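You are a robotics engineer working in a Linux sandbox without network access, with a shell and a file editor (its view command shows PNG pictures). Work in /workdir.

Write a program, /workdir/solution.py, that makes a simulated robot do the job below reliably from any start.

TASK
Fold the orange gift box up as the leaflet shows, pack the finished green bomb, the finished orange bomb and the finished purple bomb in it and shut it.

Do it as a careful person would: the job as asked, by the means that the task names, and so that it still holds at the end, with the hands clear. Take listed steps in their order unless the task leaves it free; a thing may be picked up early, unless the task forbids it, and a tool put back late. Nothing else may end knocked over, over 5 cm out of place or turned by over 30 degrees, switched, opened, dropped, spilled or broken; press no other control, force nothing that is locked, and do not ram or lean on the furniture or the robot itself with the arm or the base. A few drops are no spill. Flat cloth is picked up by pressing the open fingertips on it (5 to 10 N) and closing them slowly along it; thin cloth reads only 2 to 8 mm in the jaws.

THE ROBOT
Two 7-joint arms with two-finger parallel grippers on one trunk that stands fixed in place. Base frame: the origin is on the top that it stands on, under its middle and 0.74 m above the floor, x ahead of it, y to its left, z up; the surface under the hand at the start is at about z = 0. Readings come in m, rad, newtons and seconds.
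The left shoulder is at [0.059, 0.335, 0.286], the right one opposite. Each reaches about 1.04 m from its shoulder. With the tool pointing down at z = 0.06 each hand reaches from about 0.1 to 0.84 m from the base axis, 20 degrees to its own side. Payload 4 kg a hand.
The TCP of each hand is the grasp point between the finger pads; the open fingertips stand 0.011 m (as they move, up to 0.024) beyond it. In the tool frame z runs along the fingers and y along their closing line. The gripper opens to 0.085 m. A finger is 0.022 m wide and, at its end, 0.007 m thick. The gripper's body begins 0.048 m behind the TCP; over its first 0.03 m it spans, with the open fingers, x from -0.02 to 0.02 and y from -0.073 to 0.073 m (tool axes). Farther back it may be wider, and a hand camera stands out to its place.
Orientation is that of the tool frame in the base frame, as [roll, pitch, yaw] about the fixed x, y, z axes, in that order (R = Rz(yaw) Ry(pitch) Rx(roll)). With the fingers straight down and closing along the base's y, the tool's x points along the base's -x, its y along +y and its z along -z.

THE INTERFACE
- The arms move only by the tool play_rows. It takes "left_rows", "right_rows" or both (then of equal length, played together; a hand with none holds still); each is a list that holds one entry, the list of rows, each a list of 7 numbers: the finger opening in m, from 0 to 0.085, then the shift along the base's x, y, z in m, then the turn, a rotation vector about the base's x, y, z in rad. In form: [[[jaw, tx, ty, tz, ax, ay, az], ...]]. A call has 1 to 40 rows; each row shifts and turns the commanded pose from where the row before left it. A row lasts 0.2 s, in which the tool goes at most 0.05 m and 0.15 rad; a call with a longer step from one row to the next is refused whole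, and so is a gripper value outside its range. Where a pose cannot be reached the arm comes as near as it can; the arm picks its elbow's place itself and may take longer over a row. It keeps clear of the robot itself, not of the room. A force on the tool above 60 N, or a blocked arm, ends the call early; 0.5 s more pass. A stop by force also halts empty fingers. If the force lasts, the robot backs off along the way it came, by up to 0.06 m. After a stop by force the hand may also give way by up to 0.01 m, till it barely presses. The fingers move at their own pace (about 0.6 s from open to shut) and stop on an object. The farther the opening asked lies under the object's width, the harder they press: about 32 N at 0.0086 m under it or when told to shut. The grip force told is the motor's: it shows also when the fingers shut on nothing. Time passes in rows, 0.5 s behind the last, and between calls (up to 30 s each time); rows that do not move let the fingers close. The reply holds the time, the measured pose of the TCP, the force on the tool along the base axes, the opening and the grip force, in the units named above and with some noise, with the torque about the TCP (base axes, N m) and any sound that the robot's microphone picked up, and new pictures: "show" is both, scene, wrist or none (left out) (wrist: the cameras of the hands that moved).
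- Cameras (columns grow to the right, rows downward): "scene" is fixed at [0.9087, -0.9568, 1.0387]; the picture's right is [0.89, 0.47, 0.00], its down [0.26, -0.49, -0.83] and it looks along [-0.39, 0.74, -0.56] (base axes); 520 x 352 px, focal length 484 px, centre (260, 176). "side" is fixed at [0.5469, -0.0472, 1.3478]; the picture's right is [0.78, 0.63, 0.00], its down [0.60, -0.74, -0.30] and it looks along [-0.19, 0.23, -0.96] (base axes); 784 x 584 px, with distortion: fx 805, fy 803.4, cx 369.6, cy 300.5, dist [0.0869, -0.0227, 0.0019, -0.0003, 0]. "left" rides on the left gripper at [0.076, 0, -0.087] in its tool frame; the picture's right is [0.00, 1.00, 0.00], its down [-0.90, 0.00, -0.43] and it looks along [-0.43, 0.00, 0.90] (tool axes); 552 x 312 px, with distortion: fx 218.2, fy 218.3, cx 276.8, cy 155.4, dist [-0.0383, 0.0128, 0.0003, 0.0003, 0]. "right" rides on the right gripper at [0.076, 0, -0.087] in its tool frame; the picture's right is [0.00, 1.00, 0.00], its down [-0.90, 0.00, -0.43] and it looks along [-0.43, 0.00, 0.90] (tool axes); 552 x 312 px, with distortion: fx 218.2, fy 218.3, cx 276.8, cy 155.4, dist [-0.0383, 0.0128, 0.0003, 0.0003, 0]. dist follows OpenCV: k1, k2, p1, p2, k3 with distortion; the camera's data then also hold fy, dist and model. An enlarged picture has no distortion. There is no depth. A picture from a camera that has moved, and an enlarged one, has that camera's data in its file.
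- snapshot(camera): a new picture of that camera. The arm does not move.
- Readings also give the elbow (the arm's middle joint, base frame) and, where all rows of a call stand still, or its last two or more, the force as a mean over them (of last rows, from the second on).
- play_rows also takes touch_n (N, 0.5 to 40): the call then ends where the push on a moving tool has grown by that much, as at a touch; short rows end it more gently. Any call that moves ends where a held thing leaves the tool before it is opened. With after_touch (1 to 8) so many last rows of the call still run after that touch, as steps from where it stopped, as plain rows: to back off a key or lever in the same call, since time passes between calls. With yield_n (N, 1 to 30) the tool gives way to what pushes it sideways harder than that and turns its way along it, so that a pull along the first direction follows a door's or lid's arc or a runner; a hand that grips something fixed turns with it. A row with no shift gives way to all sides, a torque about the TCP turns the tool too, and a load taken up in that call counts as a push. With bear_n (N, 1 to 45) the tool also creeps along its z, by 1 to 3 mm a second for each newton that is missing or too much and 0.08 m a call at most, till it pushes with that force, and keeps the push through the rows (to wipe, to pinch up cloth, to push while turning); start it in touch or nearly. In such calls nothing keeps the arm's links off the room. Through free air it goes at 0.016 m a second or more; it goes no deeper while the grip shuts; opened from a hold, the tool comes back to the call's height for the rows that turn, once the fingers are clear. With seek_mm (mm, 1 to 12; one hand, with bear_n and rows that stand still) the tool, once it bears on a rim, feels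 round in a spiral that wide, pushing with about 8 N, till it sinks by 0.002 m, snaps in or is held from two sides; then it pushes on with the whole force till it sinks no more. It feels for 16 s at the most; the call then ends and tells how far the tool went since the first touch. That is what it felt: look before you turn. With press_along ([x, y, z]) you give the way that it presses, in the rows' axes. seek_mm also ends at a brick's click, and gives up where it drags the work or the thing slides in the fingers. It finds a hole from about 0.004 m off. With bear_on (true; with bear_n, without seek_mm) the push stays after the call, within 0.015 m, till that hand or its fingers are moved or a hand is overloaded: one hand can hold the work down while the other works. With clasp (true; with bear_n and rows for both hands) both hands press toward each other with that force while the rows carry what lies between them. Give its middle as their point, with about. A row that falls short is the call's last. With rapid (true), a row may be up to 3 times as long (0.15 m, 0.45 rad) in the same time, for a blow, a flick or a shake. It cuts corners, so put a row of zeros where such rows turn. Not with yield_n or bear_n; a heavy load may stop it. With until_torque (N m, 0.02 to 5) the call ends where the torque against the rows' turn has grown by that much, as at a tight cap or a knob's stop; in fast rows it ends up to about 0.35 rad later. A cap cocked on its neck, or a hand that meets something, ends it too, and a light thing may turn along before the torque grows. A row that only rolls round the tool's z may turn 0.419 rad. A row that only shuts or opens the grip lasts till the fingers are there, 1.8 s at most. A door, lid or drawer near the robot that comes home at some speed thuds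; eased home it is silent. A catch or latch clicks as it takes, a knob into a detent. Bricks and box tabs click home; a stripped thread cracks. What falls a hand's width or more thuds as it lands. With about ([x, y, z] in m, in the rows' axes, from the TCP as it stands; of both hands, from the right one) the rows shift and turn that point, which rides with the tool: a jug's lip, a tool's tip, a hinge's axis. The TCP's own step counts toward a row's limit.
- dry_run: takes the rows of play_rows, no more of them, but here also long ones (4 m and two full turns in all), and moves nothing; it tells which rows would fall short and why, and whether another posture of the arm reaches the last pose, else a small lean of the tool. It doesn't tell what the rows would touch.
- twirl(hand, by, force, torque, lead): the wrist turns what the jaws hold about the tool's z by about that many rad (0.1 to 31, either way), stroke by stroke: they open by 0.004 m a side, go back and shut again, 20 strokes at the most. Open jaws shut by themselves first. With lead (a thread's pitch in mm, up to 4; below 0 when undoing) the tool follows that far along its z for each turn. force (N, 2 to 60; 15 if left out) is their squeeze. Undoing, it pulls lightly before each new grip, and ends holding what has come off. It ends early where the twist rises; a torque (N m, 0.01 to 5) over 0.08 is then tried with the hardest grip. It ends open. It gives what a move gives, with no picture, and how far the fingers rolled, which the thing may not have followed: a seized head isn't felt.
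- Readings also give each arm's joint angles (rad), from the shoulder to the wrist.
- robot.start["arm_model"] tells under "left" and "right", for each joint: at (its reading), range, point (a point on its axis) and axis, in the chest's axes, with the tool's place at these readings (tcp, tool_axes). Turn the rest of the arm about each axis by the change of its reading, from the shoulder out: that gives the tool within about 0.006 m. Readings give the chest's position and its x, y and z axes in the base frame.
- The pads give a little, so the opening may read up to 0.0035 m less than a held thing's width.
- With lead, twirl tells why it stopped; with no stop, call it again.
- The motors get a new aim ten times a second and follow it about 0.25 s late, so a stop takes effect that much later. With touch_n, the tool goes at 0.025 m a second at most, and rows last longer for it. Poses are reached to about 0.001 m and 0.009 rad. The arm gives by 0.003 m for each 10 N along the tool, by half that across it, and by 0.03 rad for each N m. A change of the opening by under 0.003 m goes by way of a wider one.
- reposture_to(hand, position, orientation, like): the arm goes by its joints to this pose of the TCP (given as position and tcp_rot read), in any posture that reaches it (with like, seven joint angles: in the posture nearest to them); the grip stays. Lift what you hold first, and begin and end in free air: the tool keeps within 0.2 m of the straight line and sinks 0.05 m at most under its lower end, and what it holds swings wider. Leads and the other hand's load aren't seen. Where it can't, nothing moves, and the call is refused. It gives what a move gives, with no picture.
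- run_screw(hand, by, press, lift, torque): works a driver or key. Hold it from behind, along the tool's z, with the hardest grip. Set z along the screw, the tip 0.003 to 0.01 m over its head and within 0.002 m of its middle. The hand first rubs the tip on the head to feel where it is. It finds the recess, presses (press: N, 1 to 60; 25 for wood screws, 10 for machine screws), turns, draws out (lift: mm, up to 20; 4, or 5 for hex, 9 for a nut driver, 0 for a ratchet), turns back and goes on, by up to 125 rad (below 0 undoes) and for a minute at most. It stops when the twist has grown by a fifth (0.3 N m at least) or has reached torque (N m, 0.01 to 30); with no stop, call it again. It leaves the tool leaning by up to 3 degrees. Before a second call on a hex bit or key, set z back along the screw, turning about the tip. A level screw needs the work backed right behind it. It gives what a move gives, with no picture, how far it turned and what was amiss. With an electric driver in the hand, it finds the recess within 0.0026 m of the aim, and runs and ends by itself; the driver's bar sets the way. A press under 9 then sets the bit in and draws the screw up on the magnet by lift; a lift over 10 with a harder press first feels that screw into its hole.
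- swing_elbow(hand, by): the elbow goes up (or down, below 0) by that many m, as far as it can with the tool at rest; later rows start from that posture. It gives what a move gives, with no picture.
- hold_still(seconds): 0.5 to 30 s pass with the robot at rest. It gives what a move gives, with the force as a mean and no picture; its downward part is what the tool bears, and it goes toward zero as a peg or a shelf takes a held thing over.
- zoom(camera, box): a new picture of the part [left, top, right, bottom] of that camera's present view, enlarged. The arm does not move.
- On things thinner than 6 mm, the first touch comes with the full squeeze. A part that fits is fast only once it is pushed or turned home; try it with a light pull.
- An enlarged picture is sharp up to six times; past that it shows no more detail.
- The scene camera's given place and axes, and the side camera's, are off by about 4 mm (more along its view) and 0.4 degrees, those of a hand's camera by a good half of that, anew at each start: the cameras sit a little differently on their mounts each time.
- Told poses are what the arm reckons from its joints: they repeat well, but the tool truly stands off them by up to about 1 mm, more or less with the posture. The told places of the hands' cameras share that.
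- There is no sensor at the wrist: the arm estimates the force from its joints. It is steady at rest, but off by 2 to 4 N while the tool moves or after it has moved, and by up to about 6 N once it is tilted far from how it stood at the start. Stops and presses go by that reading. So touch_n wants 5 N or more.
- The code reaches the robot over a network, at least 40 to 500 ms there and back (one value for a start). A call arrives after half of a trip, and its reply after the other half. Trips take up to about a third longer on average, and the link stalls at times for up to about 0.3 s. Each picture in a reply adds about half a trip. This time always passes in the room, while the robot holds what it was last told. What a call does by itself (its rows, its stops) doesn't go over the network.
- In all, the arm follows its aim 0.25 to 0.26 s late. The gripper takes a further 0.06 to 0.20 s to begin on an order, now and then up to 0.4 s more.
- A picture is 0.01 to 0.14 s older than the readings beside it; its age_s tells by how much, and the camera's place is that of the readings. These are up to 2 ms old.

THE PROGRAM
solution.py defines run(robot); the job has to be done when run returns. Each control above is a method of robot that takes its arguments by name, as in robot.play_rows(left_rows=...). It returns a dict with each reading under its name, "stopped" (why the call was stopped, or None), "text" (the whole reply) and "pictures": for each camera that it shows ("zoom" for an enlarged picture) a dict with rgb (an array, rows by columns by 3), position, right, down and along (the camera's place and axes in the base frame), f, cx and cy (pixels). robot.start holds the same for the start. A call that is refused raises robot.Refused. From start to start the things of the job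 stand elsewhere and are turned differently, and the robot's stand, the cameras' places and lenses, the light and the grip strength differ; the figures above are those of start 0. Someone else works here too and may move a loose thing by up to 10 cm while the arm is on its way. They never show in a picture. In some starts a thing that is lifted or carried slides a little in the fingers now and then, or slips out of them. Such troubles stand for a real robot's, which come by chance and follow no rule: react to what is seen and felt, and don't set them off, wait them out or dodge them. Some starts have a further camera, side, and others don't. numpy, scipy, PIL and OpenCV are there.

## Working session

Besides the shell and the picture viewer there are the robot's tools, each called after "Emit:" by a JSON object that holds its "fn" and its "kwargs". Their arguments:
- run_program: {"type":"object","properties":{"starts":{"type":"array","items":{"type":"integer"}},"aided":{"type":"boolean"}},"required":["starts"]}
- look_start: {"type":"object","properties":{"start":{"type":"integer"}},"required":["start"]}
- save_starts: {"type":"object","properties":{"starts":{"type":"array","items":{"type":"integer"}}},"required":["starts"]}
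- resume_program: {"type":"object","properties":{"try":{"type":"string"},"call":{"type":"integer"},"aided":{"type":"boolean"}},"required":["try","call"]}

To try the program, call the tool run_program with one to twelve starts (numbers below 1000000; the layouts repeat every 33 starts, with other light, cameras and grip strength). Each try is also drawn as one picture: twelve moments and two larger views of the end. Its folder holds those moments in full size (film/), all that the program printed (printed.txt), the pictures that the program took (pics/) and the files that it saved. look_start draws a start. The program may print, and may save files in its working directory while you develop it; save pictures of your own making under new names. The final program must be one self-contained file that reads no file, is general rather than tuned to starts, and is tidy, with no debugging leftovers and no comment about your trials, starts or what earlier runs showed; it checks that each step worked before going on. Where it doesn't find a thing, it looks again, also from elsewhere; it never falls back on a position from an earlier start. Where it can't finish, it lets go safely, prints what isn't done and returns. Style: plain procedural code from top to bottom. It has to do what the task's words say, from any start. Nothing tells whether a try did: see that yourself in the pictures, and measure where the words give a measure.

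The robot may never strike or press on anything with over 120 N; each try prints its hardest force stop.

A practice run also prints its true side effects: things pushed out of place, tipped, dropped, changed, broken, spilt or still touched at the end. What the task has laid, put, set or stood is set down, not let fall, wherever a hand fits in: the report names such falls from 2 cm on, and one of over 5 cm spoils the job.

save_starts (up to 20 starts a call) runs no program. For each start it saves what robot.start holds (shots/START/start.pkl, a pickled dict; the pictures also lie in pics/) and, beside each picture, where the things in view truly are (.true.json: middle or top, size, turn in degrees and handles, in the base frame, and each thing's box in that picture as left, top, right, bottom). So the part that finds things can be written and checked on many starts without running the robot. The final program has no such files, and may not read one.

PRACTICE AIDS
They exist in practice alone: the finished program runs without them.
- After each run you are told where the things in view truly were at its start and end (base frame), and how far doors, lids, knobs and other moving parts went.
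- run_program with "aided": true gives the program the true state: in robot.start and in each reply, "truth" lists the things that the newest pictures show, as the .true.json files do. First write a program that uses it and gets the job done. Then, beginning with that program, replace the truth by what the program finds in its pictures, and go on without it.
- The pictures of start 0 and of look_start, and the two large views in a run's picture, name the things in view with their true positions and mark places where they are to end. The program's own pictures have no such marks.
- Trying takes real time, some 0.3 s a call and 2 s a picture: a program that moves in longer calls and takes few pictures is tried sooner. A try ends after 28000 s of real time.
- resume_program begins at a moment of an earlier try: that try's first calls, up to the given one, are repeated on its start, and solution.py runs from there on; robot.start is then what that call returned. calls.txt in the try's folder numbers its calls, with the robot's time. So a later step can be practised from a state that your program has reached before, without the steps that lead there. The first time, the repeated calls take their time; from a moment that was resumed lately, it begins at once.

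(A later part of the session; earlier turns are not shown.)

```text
truly, parts that move: orange gift box right front ear turns from 90 (shut) to 0 (open) degrees: -0 at the start, -27.6 to 161.3 on the way, 89.5 at the end; orange gift box right wall top turns from 90 (shut) to 0 (open) degrees: -0 at the start, -2 to 100.7 on the way, 86.7 at the end; orange gift box right outer wall turns from 90 (shut) to 0 (open) degrees: -0 at the start, -0.1 to 90.4 on the way, 89.6 at the end; orange gift box right inner wall turns from 90 (shut) to 0 (open) degrees: -0 at the start, -0.3 to 103.2 on the way, 92.7 at the end; orange gift box front wall turns from 90 (shut) to 0 (open) degrees: -0 at the start, -0.1 to 150.3 on the way, 89.7 at the end; orange gift box right back ear turns from 90 (shut) to 0 (open) degrees: 0 at the start, -51.8 to 156.8 on the way, 89.4 at the end; orange gift box left front ear turns from 90 (shut) to 0 (open) degrees: -0 at the start, -27.6 to 160.5 on the way, 89.5 at the end; orange gift box back wall turns from 90 (shut) to 0 (open) degrees: -0 at the start, -0.2 to 155.8 on the way, 88.7 at the end
Not done: rolling a side wall and all that follows it.

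start 194: the program ran to its end; ended at 1490 s after 559 calls; force stops 0; side effects: none; picture: runs/065_start194/film.png
truly, at the start (base frame, m): orange gift box middle [0.231, -0.112, 0.001], turned 67.0 degrees; finished green bomb middle [0.323, 0.29, 0.038], turned -131.0 degrees; orange gift box inside top [0.227, -0.11, 0.003], turned 67.0 degrees; finished orange bomb middle [0.38, 0.22, 0.038], turned -153.0 degrees; finished purple bomb middle [0.437, 0.15, 0.038], turned -136.0 degrees; orange gift box right front ear middle [0.358, -0.029, 0.001], turned to -0.0 degrees (shut 90.0, open 0.0); orange gift box front wall middle [0.309, -0.145, 0.001], turned to 0.0 degrees (shut 90.0, open 0.0); orange gift box right outer wall middle [0.287, 0.018, 0.001], turned to -0.0 degrees (shut 90.0, open 0.0); orange gift box right wall top middle [0.302, 0.052, 0.001], turned to -0.0 degrees (shut 90.0, open 0.0); orange gift box right inner wall middle [0.316, 0.085, 0.001], turned to -0.0 degrees (shut 90.0, open 0.0); gift board middle [0.38, 0.22, 0.006], turned -141.0 degrees; orange gift box right back ear middle [0.204, 0.038, 0.001], turned to 0.0 degrees (shut 90.0, open 0.0); orange gift box left front ear middle [0.257, -0.261, 0.001], turned to -0.0 degrees (shut 90.0, open 0.0); orange gift box back wall middle [0.152, -0.078, 0.001], turned to -0.0 degrees (shut 90.0, open 0.0); orange gift box left outer wall middle [0.174, -0.242, 0.001], turned to -0.0 degrees (shut 90.0, open 0.0); orange gift box right lid wing middle [0.124, 0.068, 0.001], turned to 0.0 degrees (shut 90.0, open 0.0)
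truly, at the end (base frame, m): orange gift box middle [0.319, 0.049, 0.001], turned 128.0 degrees; finished green bomb middle [0.281, 0.103, 0.029], turned -58.0 degrees; orange gift box inside top [0.316, 0.046, 0.003], turned 128.0 degrees; finished orange bomb middle [0.356, -0.002, 0.029], turned -157.0 degrees; finished purple bomb middle [0.32, 0.048, 0.029], turned -134.0 degrees; orange gift box left wall top middle [0.384, -0.033, 0.07], turned to 88.4 degrees (shut 90.0, open 0.0); orange gift box right wall top middle [0.254, 0.13, 0.07], turned to 90.8 degrees (shut 90.0, open 0.0); orange gift box left front ear middle [0.406, -0.015, 0.034], turned to 89.5 degrees (shut 90.0, open 0.0); orange gift box left lid wing middle [0.378, -0.029, 0.042], turned to 89.3 degrees (shut 90.0, open 0.0); orange gift box left outer wall middle [0.386, -0.035, 0.036], turned to 89.6 degrees (shut 90.0, open 0.0); orange gift box right front ear middle [0.277, 0.148, 0.034], turned to 89.5 degrees (shut 90.0, open 0.0); orange gift box right lid wing middle [0.257, 0.124, 0.042], turned to 89.3 degrees (shut 90.0, open 0.0); orange gift box right outer wall middle [0.252, 0.133, 0.036], turned to 89.6 degrees (shut 90.0, open 0.0); orange gift box left inner wall middle [0.382, -0.031, 0.037], turned to 91.0 degrees (shut 90.0, open 0.0); orange gift box right inner wall middle [0.256, 0.128, 0.036], turned to 88.6 degrees (shut 90.0, open 0.0); orange gift box left back ear middle [0.362, -0.051, 0.034], turned to 89.5 degrees (shut 90.0, open 0.0)
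truly, parts that move: orange gift box right front ear turns from 90 (shut) to 0 (open) degrees: -0 at the start, -29.2 to 162.2 on the way, 89.5 at the end; orange gift box front wall turns from 90 (shut) to 0 (open) degrees: 0 at the start, 0 to 150.7 on the way, 89.3 at the end; orange gift box right outer wall turns from 90 (shut) to 0 (open) degrees: -0 at the start, -0.1 to 90.4 on the way, 89.6 at the end; orange gift box right wall top turns from 90 (shut) to 0 (open) degrees: -0 at the start, -1.9 to 100.7 on the way, 90.8 at the end; orange gift box right inner wall turns from 90 (shut) to 0 (open) degrees: -0 at the start, -0.3 to 95.4 on the way, 88.6 at the end; orange gift box right back ear turns from 90 (shut) to 0 (open) degrees: 0 at the start, -50.6 to 157 on the way, 89.5 at the end; orange gift box left front ear turns from 90 (shut) to 0 (open) degrees: -0 at the start, -29.2 to 162.2 on the way, 89.5 at the end; orange gift box back wall turns from 90 (shut) to 0 (open) degrees: -0 at the start, -0.2 to 155.5 on the way, 91.1 at the end
Trouble in packing the orange bomb: the orange bomb is no longer where it was
Trouble in bending the lid forward: stopped in row 20 (left hand): the arm was blocked (upper arm on something outside); the commanded pose is now the measured one
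The box is folded, packed and shut.

start 175: the program ran to its end; ended at 655 s after 259 calls; force stops 0; side effects: none; picture: runs/065_start175/film.png
truly, at the start (base frame, m): orange gift box middle [0.182, -0.135, 0.001], turned 119.0 degrees; finished green bomb middle [0.196, 0.302, 0.038], turned -166.0 degrees; orange gift box inside top [0.178, -0.137, 0.003], turned 119.0 degrees; finished orange bomb middle [0.202, 0.212, 0.038], turned 172.0 degrees; finished purple bomb middle [0.207, 0.122, 0.038], turned -171.0 degrees; orange gift box left front ear middle [0.317, -0.204, 0.001], turned to -0.0 degrees (shut 90.0, open 0.0); orange gift box front wall middle [0.256, -0.093, 0.001], turned to 0.0 degrees (shut 90.0, open 0.0); orange gift box left outer wall middle [0.251, -0.258, 0.001], turned to -0.0 degrees (shut 90.0, open 0.0); orange gift box left wall top middle [0.269, -0.29, 0.001], turned to -0.0 degrees (shut 90.0, open 0.0); orange gift box left inner wall middle [0.287, -0.322, 0.001], turned to -0.0 degrees (shut 90.0, open 0.0); orange gift box right front ear middle [0.193, 0.017, 0.001], turned to -0.0 degrees (shut 90.0, open 0.0); orange gift box left back ear middle [0.171, -0.286, 0.001], turned to 0.0 degrees (shut 90.0, open 0.0)
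truly, at the end (base frame, m): orange gift box middle [0.355, -0.226, 0.001], turned 70.0 degrees; finished green bomb middle [0.196, 0.302, 0.038], turned -166.0 degrees; orange gift box inside top [0.351, -0.225, 0.003], turned 70.0 degrees; finished orange bomb middle [0.202, 0.212, 0.038], turned 172.0 degrees; finished purple bomb middle [0.207, 0.122, 0.038], turned -171.0 degrees; orange gift box tuck flap middle [0.308, -0.21, 0.2], turned to -3.0 degrees (shut 90.0, open 0.0); orange gift box left lid wing middle [0.267, -0.325, 0.119], turned to 0.4 degrees (shut 90.0, open 0.0); orange gift box lid middle [0.308, -0.21, 0.12], turned to 1.0 degrees (shut 90.0, open 0.0); orange gift box left front ear middle [0.389, -0.373, 0.013], turned to 0.1 degrees (shut 90.0, open 0.0); orange gift box right lid wing middle [0.35, -0.094, 0.119], turned to 1.1 degrees (shut 90.0, open 0.0); orange gift box left back ear middle [0.256, -0.324, 0.034], turned to -22.7 degrees (shut 90.0, open 0.0); orange gift box back wall middle [0.307, -0.209, 0.036], turned to 90.4 degrees (shut 90.0, open 0.0); orange gift box front wall middle [0.433, -0.254, 0.014], turned to 21.4 degrees (shut 90.0, open 0.0); orange gift box left outer wall middle [0.307, -0.36, 0.001], turned to 0.0 degrees (shut 90.0, open 0.0); orange gift box left wall top middle [0.295, -0.394, 0.001], turned to -0.6 degrees (shut 90.0, open 0.0); orange gift box left inner wall middle [0.282, -0.429, 0.001], turned to 0.6 degrees (shut 90.0, open 0.0)
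truly, parts that move: orange gift box left front ear turns from 90 (shut) to 0 (open) degrees: -0 at the start, -0 to 0.1 on the way, 0.1 at the end; orange gift box front wall turns from 90 (shut) to 0 (open) degrees: 0 at the start, -0.1 to 41.2 on the way, 21.4 at the end; orange gift box left outer wall turns from 90 (shut) to 0 (open) degrees: -0 at the start, -0.1 to 0.7 on the way, 0 at the end; orange gift box left wall top turns from 90 (shut) to 0 (open) degrees: -0 at the start, -1.8 to -0 on the way, -0.6 at the end; orange gift box left inner wall turns from 90 (shut) to 0 (open) degrees: -0 at the start, -0.1 to 2 on the way, 0.6 at the end; orange gift box right front ear turns from 90 (shut) to 0 (open) degrees: -0 at the start, -0 to -0 on the way, 0 at the end; orange gift box left back ear turns from 90 (shut) to 0 (open) degrees: 0 at the start, -43.7 to 0.3 on the way, -22.7 at the end; orange gift box left lid wing turns from 90 (shut) to 0 (open) degrees: 0 at the start, 0 to 0.4 on the way, 0.4 at the end
Trouble in standing the front wall up: a pose is out of reach
Trouble in standing the front wall up: the box is not as expected
Trouble in standing the front wall up: a pose is out of reach
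Trouble in standing the front wall up: a pose is out of reach
Not done: standing the front wall up and all that follows it.

start 183: the program ran to its end; ended at 1725 s after 588 calls; force stops 0; side effects: none; picture: runs/065_start183/film.png
truly, at the start (base frame, m): orange gift box middle [0.138, 0.099, 0.001], turned -89.0 degrees; finished green bomb middle [0.263, -0.218, 0.038], turned 176.0 degrees; orange gift box inside top [0.142, 0.099, 0.003], turned -89.0 degrees; finished orange bomb middle [0.241, -0.305, 0.038], turned 154.0 degrees; finished purple bomb middle [0.219, -0.392, 0.038], turned 171.0 degrees; box leaflet middle [0.571, -0.046, 0.133], turned -104.0 degrees; orange gift box tuck flap middle [0.389, 0.103, 0.001], turned to -0.0 degrees (shut 90.0, open 0.0); orange gift box right lid wing middle [0.309, -0.021, 0.001], turned to 0.0 degrees (shut 90.0, open 0.0); orange gift box lid middle [0.308, 0.102, 0.001], turned to -0.0 degrees (shut 90.0, open 0.0); orange gift box right back ear middle [0.224, -0.026, 0.001], turned to 0.0 degrees (shut 90.0, open 0.0); gift board middle [0.241, -0.305, 0.006], turned 166.0 degrees
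truly, at the end (base frame, m): orange gift box middle [0.309, 0.2, 0.001], turned 111.0 degrees; finished green bomb middle [0.286, 0.26, 0.029], turned 160.0 degrees; orange gift box inside top [0.305, 0.199, 0.003], turned 111.0 degrees; finished orange bomb middle [0.336, 0.144, 0.029], turned 129.0 degrees; finished purple bomb middle [0.313, 0.201, 0.029], turned 112.0 degrees; orange gift box left wall top middle [0.347, 0.103, 0.07], turned to 84.3 degrees (shut 90.0, open 0.0); orange gift box right wall top middle [0.271, 0.298, 0.07], turned to 85.8 degrees (shut 90.0, open 0.0); orange gift box left lid wing middle [0.342, 0.108, 0.042], turned to 89.2 degrees (shut 90.0, open 0.0); orange gift box left outer wall middle [0.348, 0.1, 0.036], turned to 89.6 degrees (shut 90.0, open 0.0); orange gift box left back ear middle [0.32, 0.093, 0.034], turned to 89.5 degrees (shut 90.0, open 0.0); orange gift box right front ear middle [0.298, 0.308, 0.034], turned to 89.5 degrees (shut 90.0, open 0.0); orange gift box right lid wing middle [0.272, 0.29, 0.042], turned to 89.9 degrees (shut 90.0, open 0.0); orange gift box left inner wall middle [0.345, 0.106, 0.037], turned to 95.1 degrees (shut 90.0, open 0.0); orange gift box right outer wall middle [0.27, 0.3, 0.036], turned to 89.6 degrees (shut 90.0, open 0.0); orange gift box right inner wall middle [0.273, 0.295, 0.037], turned to 93.6 degrees (shut 90.0, open 0.0); orange gift box left front ear middle [0.373, 0.113, 0.034], turned to 89.5 degrees (shut 90.0, open 0.0)
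truly, parts that move: orange gift box tuck flap turns from 90 (shut) to 0 (open) degrees: -0 at the start, -1 to 113.8 on the way, 87.4 at the end; orange gift box right lid wing turns from 90 (shut) to 0 (open) degrees: 0 at the start, 0 to 172 on the way, 89.9 at the end; orange gift box lid turns from 90 (shut) to 0 (open) degrees: -0 at the start, -51 to 92.2 on the way, 92.2 at the end; orange gift box right back ear turns from 90 (shut) to 0 (open) degrees: 0 at the start, -27.6 to 157.7 on the way, 89.5 at the end; orange gift box left lid wing turns from 90 (shut) to 0 (open) degrees: 0 at the start, 0 to 171.4 on the way, 89.2 at the end; orange gift box left back ear turns from 90 (shut) to 0 (open) degrees: 0 at the start, -27.6 to 157.1 on the way, 89.5 at the end; orange gift box left inner wall turns from 90 (shut) to 0 (open) degrees: -0 at the start, -0 to 108.9 on the way, 95.1 at the end; orange gift box left wall top turns from 90 (shut) to 0 (open) degrees: -0 at the start, -2 to 100.7 on the way, 84.3 at the end
Trouble in creasing the front wall: a pose is out of reach
The box is folded, packed and shut.

start 191: the program ran to its end; ended at 1482 s after 554 calls; force stops 0; side effects: none; picture: runs/065_start191/film.png
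truly, at the start (base frame, m): orange gift box middle [0.182, -0.082, 0.001], turned -151.0 degrees; finished green bomb middle [0.195, 0.433, 0.038], turned -164.0 degrees; orange gift box inside top [0.184, -0.085, 0.003], turned -151.0 degrees; finished orange bomb middle [0.204, 0.344, 0.038], turned 174.0 degrees; finished purple bomb middle [0.213, 0.254, 0.038], turned -169.0 degrees; orange gift box left inner wall middle [0.37, 0.024, 0.001], turned to -0.0 degrees (shut 90.0, open 0.0); orange gift box left wall top middle [0.338, 0.006, 0.001], turned to -0.0 degrees (shut 90.0, open 0.0); orange gift box left outer wall middle [0.306, -0.012, 0.001], turned to -0.0 degrees (shut 90.0, open 0.0); orange gift box left front ear middle [0.252, 0.054, 0.001], turned to -0.0 degrees (shut 90.0, open 0.0); orange gift box left back ear middle [0.334, -0.093, 0.001], turned to 0.0 degrees (shut 90.0, open 0.0); orange gift box left lid wing middle [0.372, -0.169, 0.001], turned to 0.0 degrees (shut 90.0, open 0.0); gift board middle [0.204, 0.344, 0.006], turned -174.0 degrees; orange gift box front wall middle [0.141, -0.007, 0.001], turned to 0.0 degrees (shut 90.0, open 0.0); orange gift box back wall middle [0.224, -0.156, 0.001], turned to -0.0 degrees (shut 90.0, open 0.0)
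truly, at the end (base frame, m): orange gift box middle [0.337, -0.186, 0.001], turned 70.0 degrees; finished green bomb middle [0.358, -0.131, 0.029], turned 149.0 degrees; finished orange bomb middle [0.314, -0.249, 0.029], turned -149.0 degrees; finished purple bomb middle [0.336, -0.188, 0.029], turned -166.0 degrees; orange gift box right wall top middle [0.373, -0.088, 0.07], turned to 84.2 degrees (shut 90.0, open 0.0); orange gift box left wall top middle [0.301, -0.284, 0.07], turned to 90.1 degrees (shut 90.0, open 0.0); orange gift box left front ear middle [0.328, -0.294, 0.034], turned to 89.5 degrees (shut 90.0, open 0.0); orange gift box right front ear middle [0.4, -0.098, 0.034], turned to 89.5 degrees (shut 90.0, open 0.0); orange gift box right lid wing middle [0.369, -0.094, 0.042], turned to 91.2 degrees (shut 90.0, open 0.0); orange gift box left lid wing middle [0.302, -0.277, 0.042], turned to 89.2 degrees (shut 90.0, open 0.0); orange gift box right outer wall middle [0.374, -0.085, 0.036], turned to 89.6 degrees (shut 90.0, open 0.0); orange gift box left outer wall middle [0.3, -0.286, 0.036], turned to 89.6 degrees (shut 90.0, open 0.0); orange gift box right inner wall middle [0.372, -0.091, 0.037], turned to 95.2 degrees (shut 90.0, open 0.0); orange gift box left inner wall middle [0.302, -0.28, 0.036], turned to 89.3 degrees (shut 90.0, open 0.0); orange gift box right back ear middle [0.347, -0.078, 0.033], turned to 89.5 degrees (shut 90.0, open 0.0); orange gift box left back ear middle [0.274, -0.274, 0.033], turned to 89.5 degrees (shut 90.0, open 0.0)
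truly, parts that move: orange gift box left inner wall turns from 90 (shut) to 0 (open) degrees: -0 at the start, -0 to 96.8 on the way, 89.3 at the end; orange gift box left wall top turns from 90 (shut) to 0 (open) degrees: -0 at the start, -0.1 to 100.6 on the way, 90.1 at the end; orange gift box left outer wall turns from 90 (shut) to 0 (open) degrees: -0 at the start, -0 to 90.4 on the way, 89.6 at the end; orange gift box left front ear turns from 90 (shut) to 0 (open) degrees: -0 at the start, -40.5 to 163.7 on the way, 89.5 at the end; orange gift box left back ear turns from 90 (shut) to 0 (open) degrees: 0 at the start, -48.6 to 154.6 on the way, 89.5 at the end; orange gift box left lid wing turns from 90 (shut) to 0 (open) degrees: 0 at the start, 0 to 169.3 on the way, 89.2 at the end; orange gift box front wall turns from 90 (shut) to 0 (open) degrees: 0 at the start, -0.1 to 153.2 on the way, 89.2 at the end; orange gift box back wall turns from 90 (shut) to 0 (open) degrees: -0 at the start, -0.1 to 154.9 on the way, 91.1 at the end
The box is folded, packed and shut.

start 165: the program ran to its end; ended at 1177 s after 412 calls; force stops 0; side effects: gift orange was dropped, not set down; finished orange bomb was let fall 19 cm into its place; picture: runs/065_start165/film.png
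truly, at the start (base frame, m): orange gift box middle [0.319, 0.187, 0.001], turned 115.0 degrees; finished green bomb middle [0.327, 0.549, 0.038], turned 84.0 degrees; orange gift box inside top [0.315, 0.185, 0.003], turned 115.0 degrees; finished orange bomb middle [0.24, 0.574, 0.038], turned 62.0 degrees; finished purple bomb middle [0.154, 0.599, 0.038], turned 79.0 degrees; orange gift box left outer wall middle [0.379, 0.059, 0.001], turned to -0.0 degrees (shut 90.0, open 0.0); orange gift box left wall top middle [0.395, 0.026, 0.001], turned to -0.0 degrees (shut 90.0, open 0.0); orange gift box left inner wall middle [0.411, -0.007, 0.001], turned to -0.0 degrees (shut 90.0, open 0.0); orange gift box left back ear middle [0.297, 0.037, 0.001], turned to 0.0 degrees (shut 90.0, open 0.0); orange gift box left front ear middle [0.449, 0.108, 0.001], turned to -0.0 degrees (shut 90.0, open 0.0); gift board middle [0.24, 0.574, 0.006], turned 74.0 degrees; orange gift box left lid wing middle [0.218, 0.004, 0.001], turned to 0.0 degrees (shut 90.0, open 0.0); orange gift box back wall middle [0.242, 0.15, 0.001], turned to -0.0 degrees (shut 90.0, open 0.0); orange gift box front wall middle [0.396, 0.223, 0.001], turned to 0.0 degrees (shut 90.0, open 0.0); orange gift box lid middle [0.166, 0.115, 0.001], turned to -0.0 degrees (shut 90.0, open 0.0); orange gift box tuck flap middle [0.092, 0.08, 0.001], turned to -0.0 degrees (shut 90.0, open 0.0)
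truly, at the end (base frame, m): orange gift box middle [0.4, 0.109, 0.001], turned 85.0 degrees; finished green bomb middle [0.404, 0.17, 0.029], turned 66.0 degrees; orange gift box inside top [0.396, 0.109, 0.003], turned 85.0 degrees; finished orange bomb middle [0.374, 0.045, 0.029], turned -34.0 degrees; finished purple bomb middle [0.404, 0.108, 0.029], turned 73.0 degrees; orange gift box right wall top middle [0.409, 0.213, 0.07], turned to 91.3 degrees (shut 90.0, open 0.0); orange gift box left wall top middle [0.391, 0.005, 0.07], turned to 85.4 degrees (shut 90.0, open 0.0); orange gift box right front ear middle [0.437, 0.21, 0.034], turned to 89.5 degrees (shut 90.0, open 0.0); orange gift box right lid wing middle [0.406, 0.206, 0.042], turned to 90.3 degrees (shut 90.0, open 0.0); orange gift box right outer wall middle [0.409, 0.216, 0.036], turned to 89.6 degrees (shut 90.0, open 0.0); orange gift box left front ear middle [0.42, 0.002, 0.034], turned to 89.5 degrees (shut 90.0, open 0.0); orange gift box left outer wall middle [0.391, 0.002, 0.036], turned to 89.6 degrees (shut 90.0, open 0.0); orange gift box left lid wing middle [0.39, 0.013, 0.042], turned to 93.4 degrees (shut 90.0, open 0.0); orange gift box right inner wall middle [0.408, 0.209, 0.036], turned to 88.1 degrees (shut 90.0, open 0.0); orange gift box left inner wall middle [0.391, 0.008, 0.037], turned to 94.0 degrees (shut 90.0, open 0.0); orange gift box right back ear middle [0.381, 0.215, 0.034], turned to 89.5 degrees (shut 90.0, open 0.0)
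truly, parts that move: orange gift box left outer wall turns from 90 (shut) to 0 (open) degrees: -0 at the start, -0.1 to 90.4 on the way, 89.6 at the end; orange gift box left wall top turns from 90 (shut) to 0 (open) degrees: -0 at the start, -2.1 to 100.2 on the way, 85.4 at the end; orange gift box left inner wall turns from 90 (shut) to 0 (open) degrees: -0 at the start, -0 to 108.1 on the way, 94 at the end; orange gift box left back ear turns from 90 (shut) to 0 (open) degrees: 0 at the start, -43.3 to 159.5 on the way, 89.5 at the end; orange gift box left front ear turns from 90 (shut) to 0 (open) degrees: -0 at the start, -39.7 to 158.2 on the way, 89.5 at the end; orange gift box left lid wing turns from 90 (shut) to 0 (open) degrees: 0 at the start, 0 to 172 on the way, 93.4 at the end; orange gift box back wall turns from 90 (shut) to 0 (open) degrees: -0 at the start, -0.1 to 153.6 on the way, 90.7 at the end; orange gift box front wall turns from 90 (shut) to 0 (open) degrees: 0 at the start, 0 to 153 on the way, 89.7 at the end
Trouble in packing the orange bomb: the orange bomb slipped
The box is folded, packed and shut.

start 173: the program ran to its end; ended at 1188 s after 438 calls; force stops 0; side effects: none; picture: runs/065_start173/film.png
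truly, at the start (base frame, m): orange gift box middle [0.363, -0.229, 0.001], turned 93.0 degrees; finished green bomb middle [0.409, 0.178, 0.038], turned 92.0 degrees; orange gift box inside top [0.359, -0.23, 0.003], turned 93.0 degrees; finished orange bomb middle [0.319, 0.19, 0.038], turned 70.0 degrees; finished purple bomb middle [0.23, 0.202, 0.038], turned 87.0 degrees; gift board middle [0.319, 0.19, 0.006], turned 82.0 degrees; orange gift box right inner wall middle [0.353, -0.015, 0.001], turned to -0.0 degrees (shut 90.0, open 0.0); orange gift box right front ear middle [0.441, -0.099, 0.001], turned to -0.0 degrees (shut 90.0, open 0.0); orange gift box front wall middle [0.448, -0.225, 0.001], turned to 0.0 degrees (shut 90.0, open 0.0); orange gift box right wall top middle [0.354, -0.051, 0.001], turned to -0.0 degrees (shut 90.0, open 0.0); orange gift box right outer wall middle [0.356, -0.088, 0.001], turned to -0.0 degrees (shut 90.0, open 0.0); orange gift box right back ear middle [0.273, -0.107, 0.001], turned to 0.0 degrees (shut 90.0, open 0.0); orange gift box back wall middle [0.278, -0.234, 0.001], turned to -0.0 degrees (shut 90.0, open 0.0); orange gift box left front ear middle [0.453, -0.352, 0.001], turned to -0.0 degrees (shut 90.0, open 0.0); orange gift box left outer wall middle [0.37, -0.371, 0.001], turned to -0.0 degrees (shut 90.0, open 0.0); orange gift box left back ear middle [0.286, -0.36, 0.001], turned to 0.0 degrees (shut 90.0, open 0.0)
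truly, at the end (base frame, m): orange gift box middle [0.387, -0.215, 0.001], turned 79.0 degrees; finished green bomb middle [0.397, -0.154, 0.029], turned 150.0 degrees; orange gift box inside top [0.383, -0.214, 0.003], turned 79.0 degrees; finished orange bomb middle [0.375, -0.277, 0.029], turned 65.0 degrees; finished purple bomb middle [0.388, -0.215, 0.029], turned 88.0 degrees; orange gift box left wall top middle [0.368, -0.318, 0.07], turned to 87.5 degrees (shut 90.0, open 0.0); orange gift box right wall top middle [0.406, -0.113, 0.07], turned to 86.9 degrees (shut 90.0, open 0.0); orange gift box left front ear middle [0.395, -0.323, 0.034], turned to 89.5 degrees (shut 90.0, open 0.0); orange gift box left lid wing middle [0.366, -0.311, 0.042], turned to 89.2 degrees (shut 90.0, open 0.0); orange gift box left outer wall middle [0.367, -0.321, 0.036], turned to 89.6 degrees (shut 90.0, open 0.0); orange gift box right front ear middle [0.434, -0.118, 0.034], turned to 89.5 degrees (shut 90.0, open 0.0); orange gift box right lid wing middle [0.402, -0.119, 0.042], turned to 89.6 degrees (shut 90.0, open 0.0); orange gift box right outer wall middle [0.407, -0.11, 0.036], turned to 89.6 degrees (shut 90.0, open 0.0); orange gift box left inner wall middle [0.368, -0.315, 0.037], turned to 91.9 degrees (shut 90.0, open 0.0); orange gift box right inner wall middle [0.406, -0.116, 0.037], turned to 92.4 degrees (shut 90.0, open 0.0); orange gift box left back ear middle [0.339, -0.312, 0.034], turned to 89.5 degrees (shut 90.0, open 0.0)
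truly, parts that move: orange gift box right inner wall turns from 90 (shut) to 0 (open) degrees: -0 at the start, -0 to 98.2 on the way, 92.4 at the end; orange gift box right front ear turns from 90 (shut) to 0 (open) degrees: -0 at the start, -40.5 to 158.1 on the way, 89.5 at the end; orange gift box front wall turns from 90 (shut) to 0 (open) degrees: 0 at the start, 0 to 153.2 on the way, 90.8 at the end; orange gift box right wall top turns from 90 (shut) to 0 (open) degrees: -0 at the start, -0.2 to 100.6 on the way, 86.9 at the end; orange gift box right outer wall turns from 90 (shut) to 0 (open) degrees: -0 at the start, -0.1 to 90.4 on the way, 89.6 at the end; orange gift box right back ear turns from 90 (shut) to 0 (open) degrees: 0 at the start, -28.5 to 155.7 on the way, 89.5 at the end; orange gift box back wall turns from 90 (shut) to 0 (open) degrees: -0 at the start, -0 to 150.2 on the way, 89.7 at the end; orange gift box left front ear turns from 90 (shut) to 0 (open) degrees: -0 at the start, -40.5 to 161.3 on the way, 89.5 at the end
Trouble in packing the purple bomb: the purple bomb was not picked up
The box is folded, packed and shut.

start 177: the program ran to its end; ended at 1522 s after 540 calls; force stops 0; side effects: none; picture: runs/065_start177/film.png
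truly, at the start (base frame, m): orange gift box middle [0.285, -0.223, 0.001], turned 134.0 degrees; finished green bomb middle [0.389, 0.18, 0.038], turned 54.0 degrees; orange gift box inside top [0.283, -0.226, 0.003], turned 134.0 degrees; finished orange bomb middle [0.327, 0.245, 0.038], turned 32.0 degrees; finished purple bomb middle [0.264, 0.31, 0.038], turned 49.0 degrees; orange gift box front wall middle [0.347, -0.164, 0.001], turned to 0.0 degrees (shut 90.0, open 0.0); orange gift box left front ear middle [0.434, -0.257, 0.001], turned to -0.0 degrees (shut 90.0, open 0.0); gift board middle [0.327, 0.245, 0.006], turned 44.0 degrees; orange gift box right front ear middle [0.259, -0.073, 0.001], turned to -0.0 degrees (shut 90.0, open 0.0); orange gift box left outer wall middle [0.383, -0.325, 0.001], turned to -0.0 degrees (shut 90.0, open 0.0); orange gift box left wall top middle [0.409, -0.352, 0.001], turned to -0.0 degrees (shut 90.0, open 0.0); orange gift box left inner wall middle [0.434, -0.378, 0.001], turned to -0.0 degrees (shut 90.0, open 0.0); orange gift box right outer wall middle [0.188, -0.12, 0.001], turned to -0.0 degrees (shut 90.0, open 0.0); orange gift box back wall middle [0.224, -0.282, 0.001], turned to -0.0 degrees (shut 90.0, open 0.0); orange gift box left back ear middle [0.312, -0.372, 0.001], turned to 0.0 degrees (shut 90.0, open 0.0); orange gift box right wall top middle [0.162, -0.094, 0.001], turned to -0.0 degrees (shut 90.0, open 0.0)
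truly, at the end (base frame, m): orange gift box middle [0.4, -0.108, 0.001], turned 95.0 degrees; finished green bomb middle [0.392, -0.044, 0.029], turned 76.0 degrees; orange gift box inside top [0.396, -0.109, 0.003], turned 95.0 degrees; finished orange bomb middle [0.403, -0.173, 0.029], turned 23.0 degrees; finished purple bomb middle [0.399, -0.109, 0.029], turned 163.0 degrees; orange gift box left wall top middle [0.41, -0.212, 0.07], turned to 90.1 degrees (shut 90.0, open 0.0); orange gift box right wall top middle [0.39, -0.004, 0.07], turned to 86.1 degrees (shut 90.0, open 0.0); orange gift box left front ear middle [0.439, -0.209, 0.034], turned to 89.5 degrees (shut 90.0, open 0.0); orange gift box left lid wing middle [0.408, -0.206, 0.042], turned to 89.2 degrees (shut 90.0, open 0.0); orange gift box left outer wall middle [0.41, -0.215, 0.036], turned to 89.6 degrees (shut 90.0, open 0.0); orange gift box right front ear middle [0.419, -0.002, 0.034], turned to 89.5 degrees (shut 90.0, open 0.0); orange gift box left inner wall middle [0.41, -0.209, 0.036], turned to 89.3 degrees (shut 90.0, open 0.0); orange gift box right lid wing middle [0.389, -0.011, 0.042], turned to 89.6 degrees (shut 90.0, open 0.0); orange gift box right outer wall middle [0.39, -0.001, 0.036], turned to 89.6 degrees (shut 90.0, open 0.0); orange gift box right inner wall middle [0.39, -0.008, 0.037], turned to 93.3 degrees (shut 90.0, open 0.0); orange gift box left back ear middle [0.382, -0.215, 0.033], turned to 89.5 degrees (shut 90.0, open 0.0)
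truly, parts that move: orange gift box front wall turns from 90 (shut) to 0 (open) degrees: 0 at the start, -0.1 to 150.3 on the way, 89.2 at the end; orange gift box left front ear turns from 90 (shut) to 0 (open) degrees: -0 at the start, -27.6 to 159.6 on the way, 89.5 at the end; orange gift box right front ear turns from 90 (shut) to 0 (open) degrees: -0 at the start, -27.6 to 159.7 on the way, 89.5 at the end; orange gift box left outer wall turns from 90 (shut) to 0 (open) degrees: -0 at the start, -0.1 to 90.4 on the way, 89.6 at the end; orange gift box left wall top turns from 90 (shut) to 0 (open) degrees: -0 at the start, -1.3 to 100.6 on the way, 90.1 at the end; orange gift box left inner wall turns from 90 (shut) to 0 (open) degrees: -0 at the start, -0.1 to 107.8 on the way, 89.3 at the end; orange gift box right outer wall turns from 90 (shut) to 0 (open) degrees: -0 at the start, -0.1 to 90.4 on the way, 89.6 at the end; orange gift box back wall turns from 90 (shut) to 0 (open) degrees: -0 at the start, -0 to 154.1 on the way, 91.1 at the end
Trouble in packing the purple bomb: the purple bomb was not picked up
The box is folded, packed and shut.

start 182: the program ran to its end; ended at 1384 s after 514 calls; force stops 0; side effects: none; picture: runs/065_start182/film.png
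truly, at the start (base frame, m): orange gift box middle [0.243, -0.214, 0.001], turned 109.0 degrees; finished green bomb middle [0.318, 0.144, 0.038], turned 8.0 degrees; orange gift box inside top [0.239, -0.215, 0.003], turned 109.0 degrees; finished orange bomb middle [0.321, 0.233, 0.038], turned -14.0 degrees; finished purple bomb middle [0.324, 0.323, 0.038], turned 3.0 degrees; gift board middle [0.321, 0.233, 0.006], turned -2.0 degrees; orange gift box front wall middle [0.324, -0.186, 0.001], turned to 0.0 degrees (shut 90.0, open 0.0); orange gift box left front ear middle [0.363, -0.307, 0.001], turned to -0.0 degrees (shut 90.0, open 0.0); orange gift box right front ear middle [0.282, -0.067, 0.001], turned to -0.0 degrees (shut 90.0, open 0.0); orange gift box left outer wall middle [0.289, -0.348, 0.001], turned to -0.0 degrees (shut 90.0, open 0.0); orange gift box left wall top middle [0.301, -0.383, 0.001], turned to -0.0 degrees (shut 90.0, open 0.0); orange gift box left inner wall middle [0.312, -0.417, 0.001], turned to -0.0 degrees (shut 90.0, open 0.0); orange gift box right outer wall middle [0.198, -0.08, 0.001], turned to -0.0 degrees (shut 90.0, open 0.0); orange gift box left back ear middle [0.204, -0.361, 0.001], turned to 0.0 degrees (shut 90.0, open 0.0); orange gift box back wall middle [0.162, -0.241, 0.001], turned to -0.0 degrees (shut 90.0, open 0.0); orange gift box right wall top middle [0.186, -0.045, 0.001], turned to -0.0 degrees (shut 90.0, open 0.0)
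truly, at the end (base frame, m): orange gift box middle [0.4, -0.108, 0.001], turned 95.0 degrees; finished green bomb middle [0.401, -0.047, 0.029], turned -37.0 degrees; orange gift box inside top [0.396, -0.109, 0.003], turned 95.0 degrees; finished orange bomb middle [0.411, -0.171, 0.029], turned -50.0 degrees; finished purple bomb middle [0.402, -0.108, 0.029], turned 0.0 degrees; orange gift box left wall top middle [0.409, -0.213, 0.07], turned to 92.3 degrees (shut 90.0, open 0.0); orange gift box right wall top middle [0.391, -0.004, 0.07], turned to 87.1 degrees (shut 90.0, open 0.0); orange gift box left front ear middle [0.438, -0.21, 0.034], turned to 89.5 degrees (shut 90.0, open 0.0); orange gift box left lid wing middle [0.407, -0.206, 0.042], turned to 89.2 degrees (shut 90.0, open 0.0); orange gift box left outer wall middle [0.409, -0.215, 0.036], turned to 89.6 degrees (shut 90.0, open 0.0); orange gift box right front ear middle [0.42, -0.002, 0.034], turned to 89.5 degrees (shut 90.0, open 0.0); orange gift box right lid wing middle [0.39, -0.011, 0.042], turned to 89.2 degrees (shut 90.0, open 0.0); orange gift box right outer wall middle [0.391, -0.002, 0.036], turned to 89.6 degrees (shut 90.0, open 0.0); orange gift box left inner wall middle [0.409, -0.209, 0.036], turned to 87.1 degrees (shut 90.0, open 0.0); orange gift box right inner wall middle [0.391, -0.008, 0.037], turned to 92.3 degrees (shut 90.0, open 0.0); orange gift box left back ear middle [0.381, -0.215, 0.033], turned to 89.5 degrees (shut 90.0, open 0.0)
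truly, parts that move: orange gift box front wall turns from 90 (shut) to 0 (open) degrees: 0 at the start, 0 to 152.5 on the way, 89.2 at the end; orange gift box left front ear turns from 90 (shut) to 0 (open) degrees: -0 at the start, -37.6 to 158.1 on the way, 89.5 at the end; orange gift box right front ear turns from 90 (shut) to 0 (open) degrees: -0 at the start, -37.6 to 158.8 on the way, 89.5 at the end; orange gift box left outer wall turns from 90 (shut) to 0 (open) degrees: -0 at the start, -0.1 to 90.4 on the way, 89.6 at the end; orange gift box left wall top turns from 90 (shut) to 0 (open) degrees: -0 at the start, -1.2 to 100.4 on the way, 92.3 at the end; orange gift box left inner wall turns from 90 (shut) to 0 (open) degrees: -0 at the start, -0.1 to 96.1 on the way, 87.1 at the end; orange gift box right outer wall turns from 90 (shut) to 0 (open) degrees: -0 at the start, -0.1 to 90.4 on the way, 89.6 at the end; orange gift box left back ear turns from 90 (shut) to 0 (open) degrees: 0 at the start, -42.2 to 161.8 on the way, 89.5 at the end
Trouble in packing the green bomb: the green bomb is no longer where it was
The box is folded, packed and shut.

start 189: the program ran to its end; ended at 1474 s after 582 calls; force stops 0; side effects: none; picture: runs/065_start189/film.png
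truly, at the start (base frame, m): orange gift box middle [0.352, -0.108, 0.001], turned 115.0 degrees; finished green bomb middle [0.375, 0.265, 0.038], turned 125.0 degrees; orange gift box inside top [0.349, -0.109, 0.003], turned 115.0 degrees; finished orange bomb middle [0.294, 0.227, 0.038], turned 103.0 degrees; finished purple bomb middle [0.212, 0.19, 0.038], turned 120.0 degrees; orange gift box front wall middle [0.429, -0.071, 0.001], turned to 0.0 degrees (shut 90.0, open 0.0); orange gift box left front ear middle [0.482, -0.187, 0.001], turned to -0.0 degrees (shut 90.0, open 0.0); orange gift box left outer wall middle [0.413, -0.236, 0.001], turned to -0.0 degrees (shut 90.0, open 0.0); orange gift box left wall top middle [0.429, -0.269, 0.001], turned to -0.0 degrees (shut 90.0, open 0.0); orange gift box back wall middle [0.275, -0.144, 0.001], turned to -0.0 degrees (shut 90.0, open 0.0); orange gift box left back ear middle [0.331, -0.258, 0.001], turned to 0.0 degrees (shut 90.0, open 0.0); orange gift box left inner wall middle [0.444, -0.302, 0.001], turned to -0.0 degrees (shut 90.0, open 0.0); orange gift box right front ear middle [0.374, 0.043, 0.001], turned to -0.0 degrees (shut 90.0, open 0.0); orange gift box right outer wall middle [0.292, 0.02, 0.001], turned to -0.0 degrees (shut 90.0, open 0.0); orange gift box right back ear middle [0.222, -0.029, 0.001], turned to 0.0 degrees (shut 90.0, open 0.0); gift board middle [0.294, 0.227, 0.006], turned 115.0 degrees
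truly, at the end (base frame, m): orange gift box middle [0.404, -0.128, 0.001], turned 91.0 degrees; finished green bomb middle [0.405, -0.066, 0.029], turned 138.0 degrees; orange gift box inside top [0.4, -0.128, 0.003], turned 91.0 degrees; finished orange bomb middle [0.411, -0.187, 0.029], turned 115.0 degrees; finished purple bomb middle [0.404, -0.127, 0.029], turned 170.0 degrees; orange gift box left wall top middle [0.406, -0.233, 0.07], turned to 90.2 degrees (shut 90.0, open 0.0); orange gift box right wall top middle [0.401, -0.024, 0.07], turned to 86.6 degrees (shut 90.0, open 0.0); orange gift box left front ear middle [0.435, -0.232, 0.034], turned to 89.5 degrees (shut 90.0, open 0.0); orange gift box right front ear middle [0.43, -0.023, 0.034], turned to 89.5 degrees (shut 90.0, open 0.0); orange gift box left lid wing middle [0.404, -0.225, 0.042], turned to 90.2 degrees (shut 90.0, open 0.0); orange gift box right lid wing middle [0.4, -0.031, 0.042], turned to 89.2 degrees (shut 90.0, open 0.0); orange gift box left outer wall middle [0.406, -0.235, 0.036], turned to 89.6 degrees (shut 90.0, open 0.0); orange gift box right outer wall middle [0.401, -0.021, 0.036], turned to 89.6 degrees (shut 90.0, open 0.0); orange gift box left inner wall middle [0.406, -0.229, 0.036], turned to 89.2 degrees (shut 90.0, open 0.0); orange gift box right inner wall middle [0.401, -0.027, 0.037], turned to 92.7 degrees (shut 90.0, open 0.0); orange gift box left back ear middle [0.378, -0.233, 0.034], turned to 89.5 degrees (shut 90.0, open 0.0)
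truly, parts that move: orange gift box front wall turns from 90 (shut) to 0 (open) degrees: 0 at the start, 0 to 151.4 on the way, 89.4 at the end; orange gift box left front ear turns from 90 (shut) to 0 (open) degrees: -0 at the start, -32.7 to 160.4 on the way, 89.5 at the end; orange gift box left outer wall turns from 90 (shut) to 0 (open) degrees: -0 at the start, -0 to 90.4 on the way, 89.6 at the end; orange gift box left wall top turns from 90 (shut) to 0 (open) degrees: -0 at the start, -0 to 100.6 on the way, 90.2 at the end; orange gift box back wall turns from 90 (shut) to 0 (open) degrees: -0 at the start, -0 to 155.2 on the way, 91 at the end; orange gift box left back ear turns from 90 (shut) to 0 (open) degrees: 0 at the start, -49.5 to 157.8 on the way, 89.5 at the end; orange gift box left inner wall turns from 90 (shut) to 0 (open) degrees: -0 at the start, -0 to 107.5 on the way, 89.2 at the end; orange gift box right front ear turns from 90 (shut) to 0 (open) degrees: -0 at the start, -32.7 to 161.2 on the way, 89.5 at the end
Trouble in packing the purple bomb: the purple bomb was not picked up
The box is folded, packed and shut.
```

```bash
cd /workdir; for s in 179 190 194; do echo == $s; grep -n -B6 -A4 "STOP" runs/065_start$s/log.txt | cut -c1-230; done
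```

```text
== 179
139-carried to [237.5 163.   90.5] l [-30 -51 201] F[ 1 1 -0] g30 [237 163 90] BW=91 FW=90 LBE=90 LFE=90 LIW=95 LLW=101 LOW=90 LWT=85 RBE=90 RFE=90 RIW=86 RLW=100 ROW=90 RWT=93
140-  #107 look 0.97 t=1138 err[-0.6  0.7 -0. ] 
141-  #109 look 0.94 t=1144 err[-0.   0.6  0.3] 
142-hold l [22 1 4] F[ 1 2 43] g53 [237 163 90] BW=91 FW=90 LBE=90 LFE=90 LIW=95 LLW=101 LOW=90 LWT=85 RBE=90 RFE=90 RIW=86 RLW=100 ROW=90 RWT=93
143-  #110 look 0.98 t=1153 err[0.4 1.8 0.2] 
144-bent r [-42 130 136] F[2 4 6] g2 [238 163 90] BW=87 FW=90 L=-53 LBE=90 LFE=90 LIW=95 LLW=101 LOW=90 LWT=85 RBE=89 RFE=90 RIW=87 RLW=100 ROW=90 RWT=92 TF=90
145:  STOP stopped in row 3 (left hand): the held thing left the tool; the commanded pose is now the measured one 
146-  #112 look 0.95 t=1188 err[-0.5  0.5  0.1] BA=90/91 LI=-29/-30 TU=41/90
147-== creasing the tuck  [238 163 90] BW=91 FW=90 L=-30 LBE=90 LFE=90 LIW=95 LLW=101 LOW=90 LWT=85 RBE=90 RFE=90 RIW=88 RLW=100 ROW=90 RWT=92 TF=90
148-room -66, 24 at [317.5  52.  126.5]  [238 163 90] BW=91 FW=90 L=-30 LBE=90 LFE=90 LIW=95 LLW=101 LOW=90 LWT=85 RBE=90 RFE=90 RIW=88 RLW=100 ROW=90 RWT=92 TF=90
149-carried to [317.5  52.  126.5] l [ 30 -52 200] F[-0 1 -0] g30 [317 52 126] BW=91 FW=90 L=-30 LBE=90 LFE=90 LIW=95 LLW=101 LOW=90 LWT=85 RBE=90 RFE=90 RIW=88 RLW=100 ROW=90 RWT=92 TF=48
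150-  #114 look 0.96 t=1218 err[-0.3  1.   0.3] 
151:  STOP stopped in row 17 (left hand): the arm was blocked (upper arm on something outside); the commanded pose is now the measured one 
152-FAILED packing the green bomb: stopped in row 17 (left hand): the arm was blocked (upper arm on something outside); the commanded pose is now the measured one  [317 52 126] BW=91 FW=90 L=-30 LBE=90 LFE=90 LIW=95 LLW=101 LOW=90
153-  #116 look 0.95 t=1250 err[-0.5  0.8  0.3] 
154-== packing the green bomb  [317 52 126] BW=91 FW=90 L=-30 LBE=90 LFE=90 LIW=95 LLW=101 LOW=90 LWT=85 RBE=90 RFE=90 RIW=88 RLW=100 ROW=90 RWT=92 TF=48
155-  #118 bomb green 0.65 [393.  200.   37.5] err [ 1.   0.  -0.5]
== 190
123-hold l [39 1 5] F[ 7 -1 40] g18 [217 57 122] BW=92 FW=90 LBE=93 LFE=95 LIW=4 LLW=-4 LOW=12 LWT=6 RBE=92 RFE=95
124-  #111 look 0.95 t=1242 err[ 0.3  0.  -0. ] 
125-  #113 look 0.95 t=1259 err[-0.   0.8 -0. ] FR=89/90 BA=86/86
126-  #115 look 0.94 t=1259 err[ 0.   0.8 -0. ] 
127-hold l [40 1 5] F[ 7 0 42] g18 [217 57 122] BW=86 FW=90 LBE=93 LFE=95 LIW=4 LLW=-4 LOW=12 LWT=6 RBE=92 RFE=95
128-  #116 look 0.93 t=1270 err[-0.4  1.  -0.1] 
129:  STOP stopped in row 16 (left hand): the arm was blocked (upper arm on something outside); the commanded pose is now the measured one 
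130-FAILED rolling a side wall: stopped in row 16 (left hand): the arm was blocked (upper arm on something outside); the commanded pose is now the measured one  [216 58 122] BW=88 FW=90 LBE=93 LFE=95 LIW=4 LLW=-4 LOW=11 LWT=6 RBE=
131:  STOP stopped in row 4 (left hand): the arm was blocked (upper arm on something outside); the commanded pose is now the measured one 
132-  withdraw left stopped in row 4 (left hand): the arm was blocked (upper arm on something outside); the commanded pose is now the measured one
133-  #118 look 0.96 t=1310 err[ 0.6  0.4 -0. ] FR=90/90 BA=87/88
134-== rolling a side wall  [216 58 122] BW=88 FW=90 LBE=93 LFE=95 LIW=4 LLW=-4 LOW=11 LWT=6 RBE=92 RFE=95
135-  #120 look 0.93 t=1316 err[0.2 0.2 0. ] 
--
180-  #149 look 0.97 t=1638 err[-0.1 -0.2  0.1] W+=101/100
181-== turning a wing in  [270 -178 78] BW=91 FW=90 LBE=90 LFE=90 LIW=90 LLW=101 LOW=90 LWT=89 RBE=90 RFE=90 RIW=91 RLW=100 ROW=90 RWT=88
182-  #151 look 0.97 t=1640 err[-0.  -0.1  0. ] 
183-hold r [-22 0 5] F[-0 2 42] g54 [270 -178 78] BW=91 FW=90 LBE=90 LFE=90 LIW=90 LLW=101 LOW=90 LWT=89 RBE=90 RFE=90 RIW=91 RLW=100 ROW=90 RWT=88
184-  #152 look 0.98 t=1650 err[-0.3 -0.7 -0.8] 
185-bent l [ 41 130 140] F[2 6 7] g3 [271 -179 78] BW=84 FW=90 L=-46 LBE=90 LFE=90 LIW=91 LLW=101 LOW=90 LWT=89 RBE=90 RFE=90 RIW=91 RLW=100 ROW=90 RWT=88 TF=89
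186:  STOP stopped in row 4 (right hand): the held thing left the tool; the commanded pose is now the measured one 
187-  #154 look 0.94 t=1688 err[ 0.2  0.5 -0.1] BA=88/91 LI=-22/-26 TU=41/89
188-== creasing the tuck  [270 -179 78] BW=91 FW=90 L=-26 LBE=90 LFE=90 LIW=91 LLW=101 LOW=90 LWT=89 RBE=90 RFE=90 RIW=91 RLW=100 ROW=90 RWT=88 TF=89
189-room -63, 24 at [290.  -66.  -53.5]  [270 -179 78] BW=91 FW=90 L=-26 LBE=90 LFE=90 LIW=91 LLW=101 LOW=90 LWT=89 RBE=90 RFE=90 RIW=91 RLW=100 ROW=90 RWT=88 TF=89
190-carried to [205. -30. -45.] l [ 30 -51 200] F[-1 -2 -1] g30 [205 -29 -45] BW=91 FW=90 L=-26 LBE=90 LFE=90 LIW=91 LLW=100 LOW=90 LWT=89 RBE=90 RFE=90 RIW=91 RLW=100 ROW=90 RWT=88 TF=48
== 194
125-  #97 look 0.83 t=1000 err[ 0.8 -0.8 -0.6] W+=100/100
126-== turning a wing in  [361 -84 90] BW=91 FW=89 LBE=90 LFE=89 LIW=89 LLW=99 LOW=90 LWT=90 RBE=90 RFE=90 RIW=86 RLW=100 ROW=90 RWT=93
127-  #99 look 0.89 t=1002 err[ 0.6 -0.7 -0.6] 
128-hold r [-21 1 5] F[-3 8 42] g53 [361 -84 90] BW=91 FW=89 LBE=90 LFE=89 LIW=89 LLW=99 LOW=90 LWT=90 RBE=90 RFE=90 RIW=86 RLW=100 ROW=90 RWT=93
129-  #100 look 0.86 t=1011 err[-0.2 -1.8 -1.3] 
130-bent l [ 41 129 138] F[0 2 8] g3 [363 -83 89] BW=85 FW=89 L=-49 LBE=89 LFE=89 LIW=90 LLW=99 LOW=90 LWT=90 RBE=90 RFE=90 RIW=88 RLW=100 ROW=90 RWT=93 TF=89
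131:  STOP stopped in row 3 (right hand): the held thing left the tool; the commanded pose is now the measured one 
132-  #102 look 0.82 t=1047 err[ 0.9 -0.7  0.1] BA=88/91 LI=-24/-28 TU=38/89
133-== creasing the tuck  [363 -83 89] BW=91 FW=89 L=-28 LBE=90 LFE=89 LIW=90 LLW=99 LOW=90 LWT=90 RBE=90 RFE=90 RIW=88 RLW=100 ROW=90 RWT=92 TF=89
134-room -42, 24 at [317.5  49.  126.5]  [363 -83 89] BW=91 FW=89 L=-28 LBE=90 LFE=89 LIW=90 LLW=99 LOW=90 LWT=90 RBE=90 RFE=90 RIW=88 RLW=100 ROW=90 RWT=92 TF=89
135-carried to [130. 120. -75.] l [ 29 -50 200] F[ 1 1 -1] g30 [131 122 -75] BW=91 FW=90 L=-27 LBE=90 LFE=90 LIW=90 LLW=99 LOW=90 LWT=90 RBE=90 RFE=90 RIW=88 RLW=100 ROW=90 RWT=92 TF=47
--
185-down l [ 1 -4 24] F[-1 0 0] g52 [317 50 127] BW=91 FW=90 L=-27 LBE=90 LFE=90 LIW=90 LLW=99 LOW=90 LWT=90 RBE=90 RFE=90 RIW=88 RLW=100 ROW=90 RWT=92 TF=47
186-  #137 bomb purple 0.60 [318.   48.   25.5] err [-1.  -3.  -3.5]
187-== packing the purple bomb  [317 50 127] BW=91 FW=90 L=-27 LBE=90 LFE=90 LIW=90 LLW=99 LOW=90 LWT=90 RBE=90 RFE=90 RIW=88 RLW=100 ROW=90 RWT=92 TF=47
188-  #139 look 0.93 t=1320 err[-0.2 -0.2 -0.3] 
189-upright l [-51 -2 165] F[-2 1 4] g0 [317 50 127] BW=91 FW=90 L=3 LBE=90 LFE=90 LIW=90 LLW=99 LOW=90 LWT=90 RBE=90 RFE=90 RIW=88 RLW=100 ROW=90 RWT=92 TF=95
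190-bent l [-49 -43 99] F[-1 -7 4] g0 [314 49 127 t1] BW=91 FW=90 L=51 LBE=90 LFE=90 LIW=90 LLW=99 LOW=90 LWT=90 RBE=90 RFE=90 RIW=88 RLW=100 ROW=90 RWT=92 TF=114
191:  STOP stopped in row 20 (left hand): the arm was blocked (upper arm on something outside); the commanded pose is now the measured one 
192-FAILED bending the lid forward: stopped in row 20 (left hand): the arm was blocked (upper arm on something outside); the commanded pose is now the measured one  [314 50 127] BW=91 FW=90 L=26 LBE=90 LFE=90 LIW=90 LLW=99 LOW=90 
193-  home refused left it found no way there; nothing moved
194-  #141 look 0.97 t=1388 err[ 0.1 -0.3  0.3] BA=91/91 LI=26/26 TU=68/68
195-== bending the lid forward  [314 50 127] BW=91 FW=90 L=26 LBE=90 LFE=90 LIW=90 LLW=99 LOW=90 LWT=90 RBE=90 RFE=90 RIW=88 RLW=100 ROW=90 RWT=92 TF=68
```

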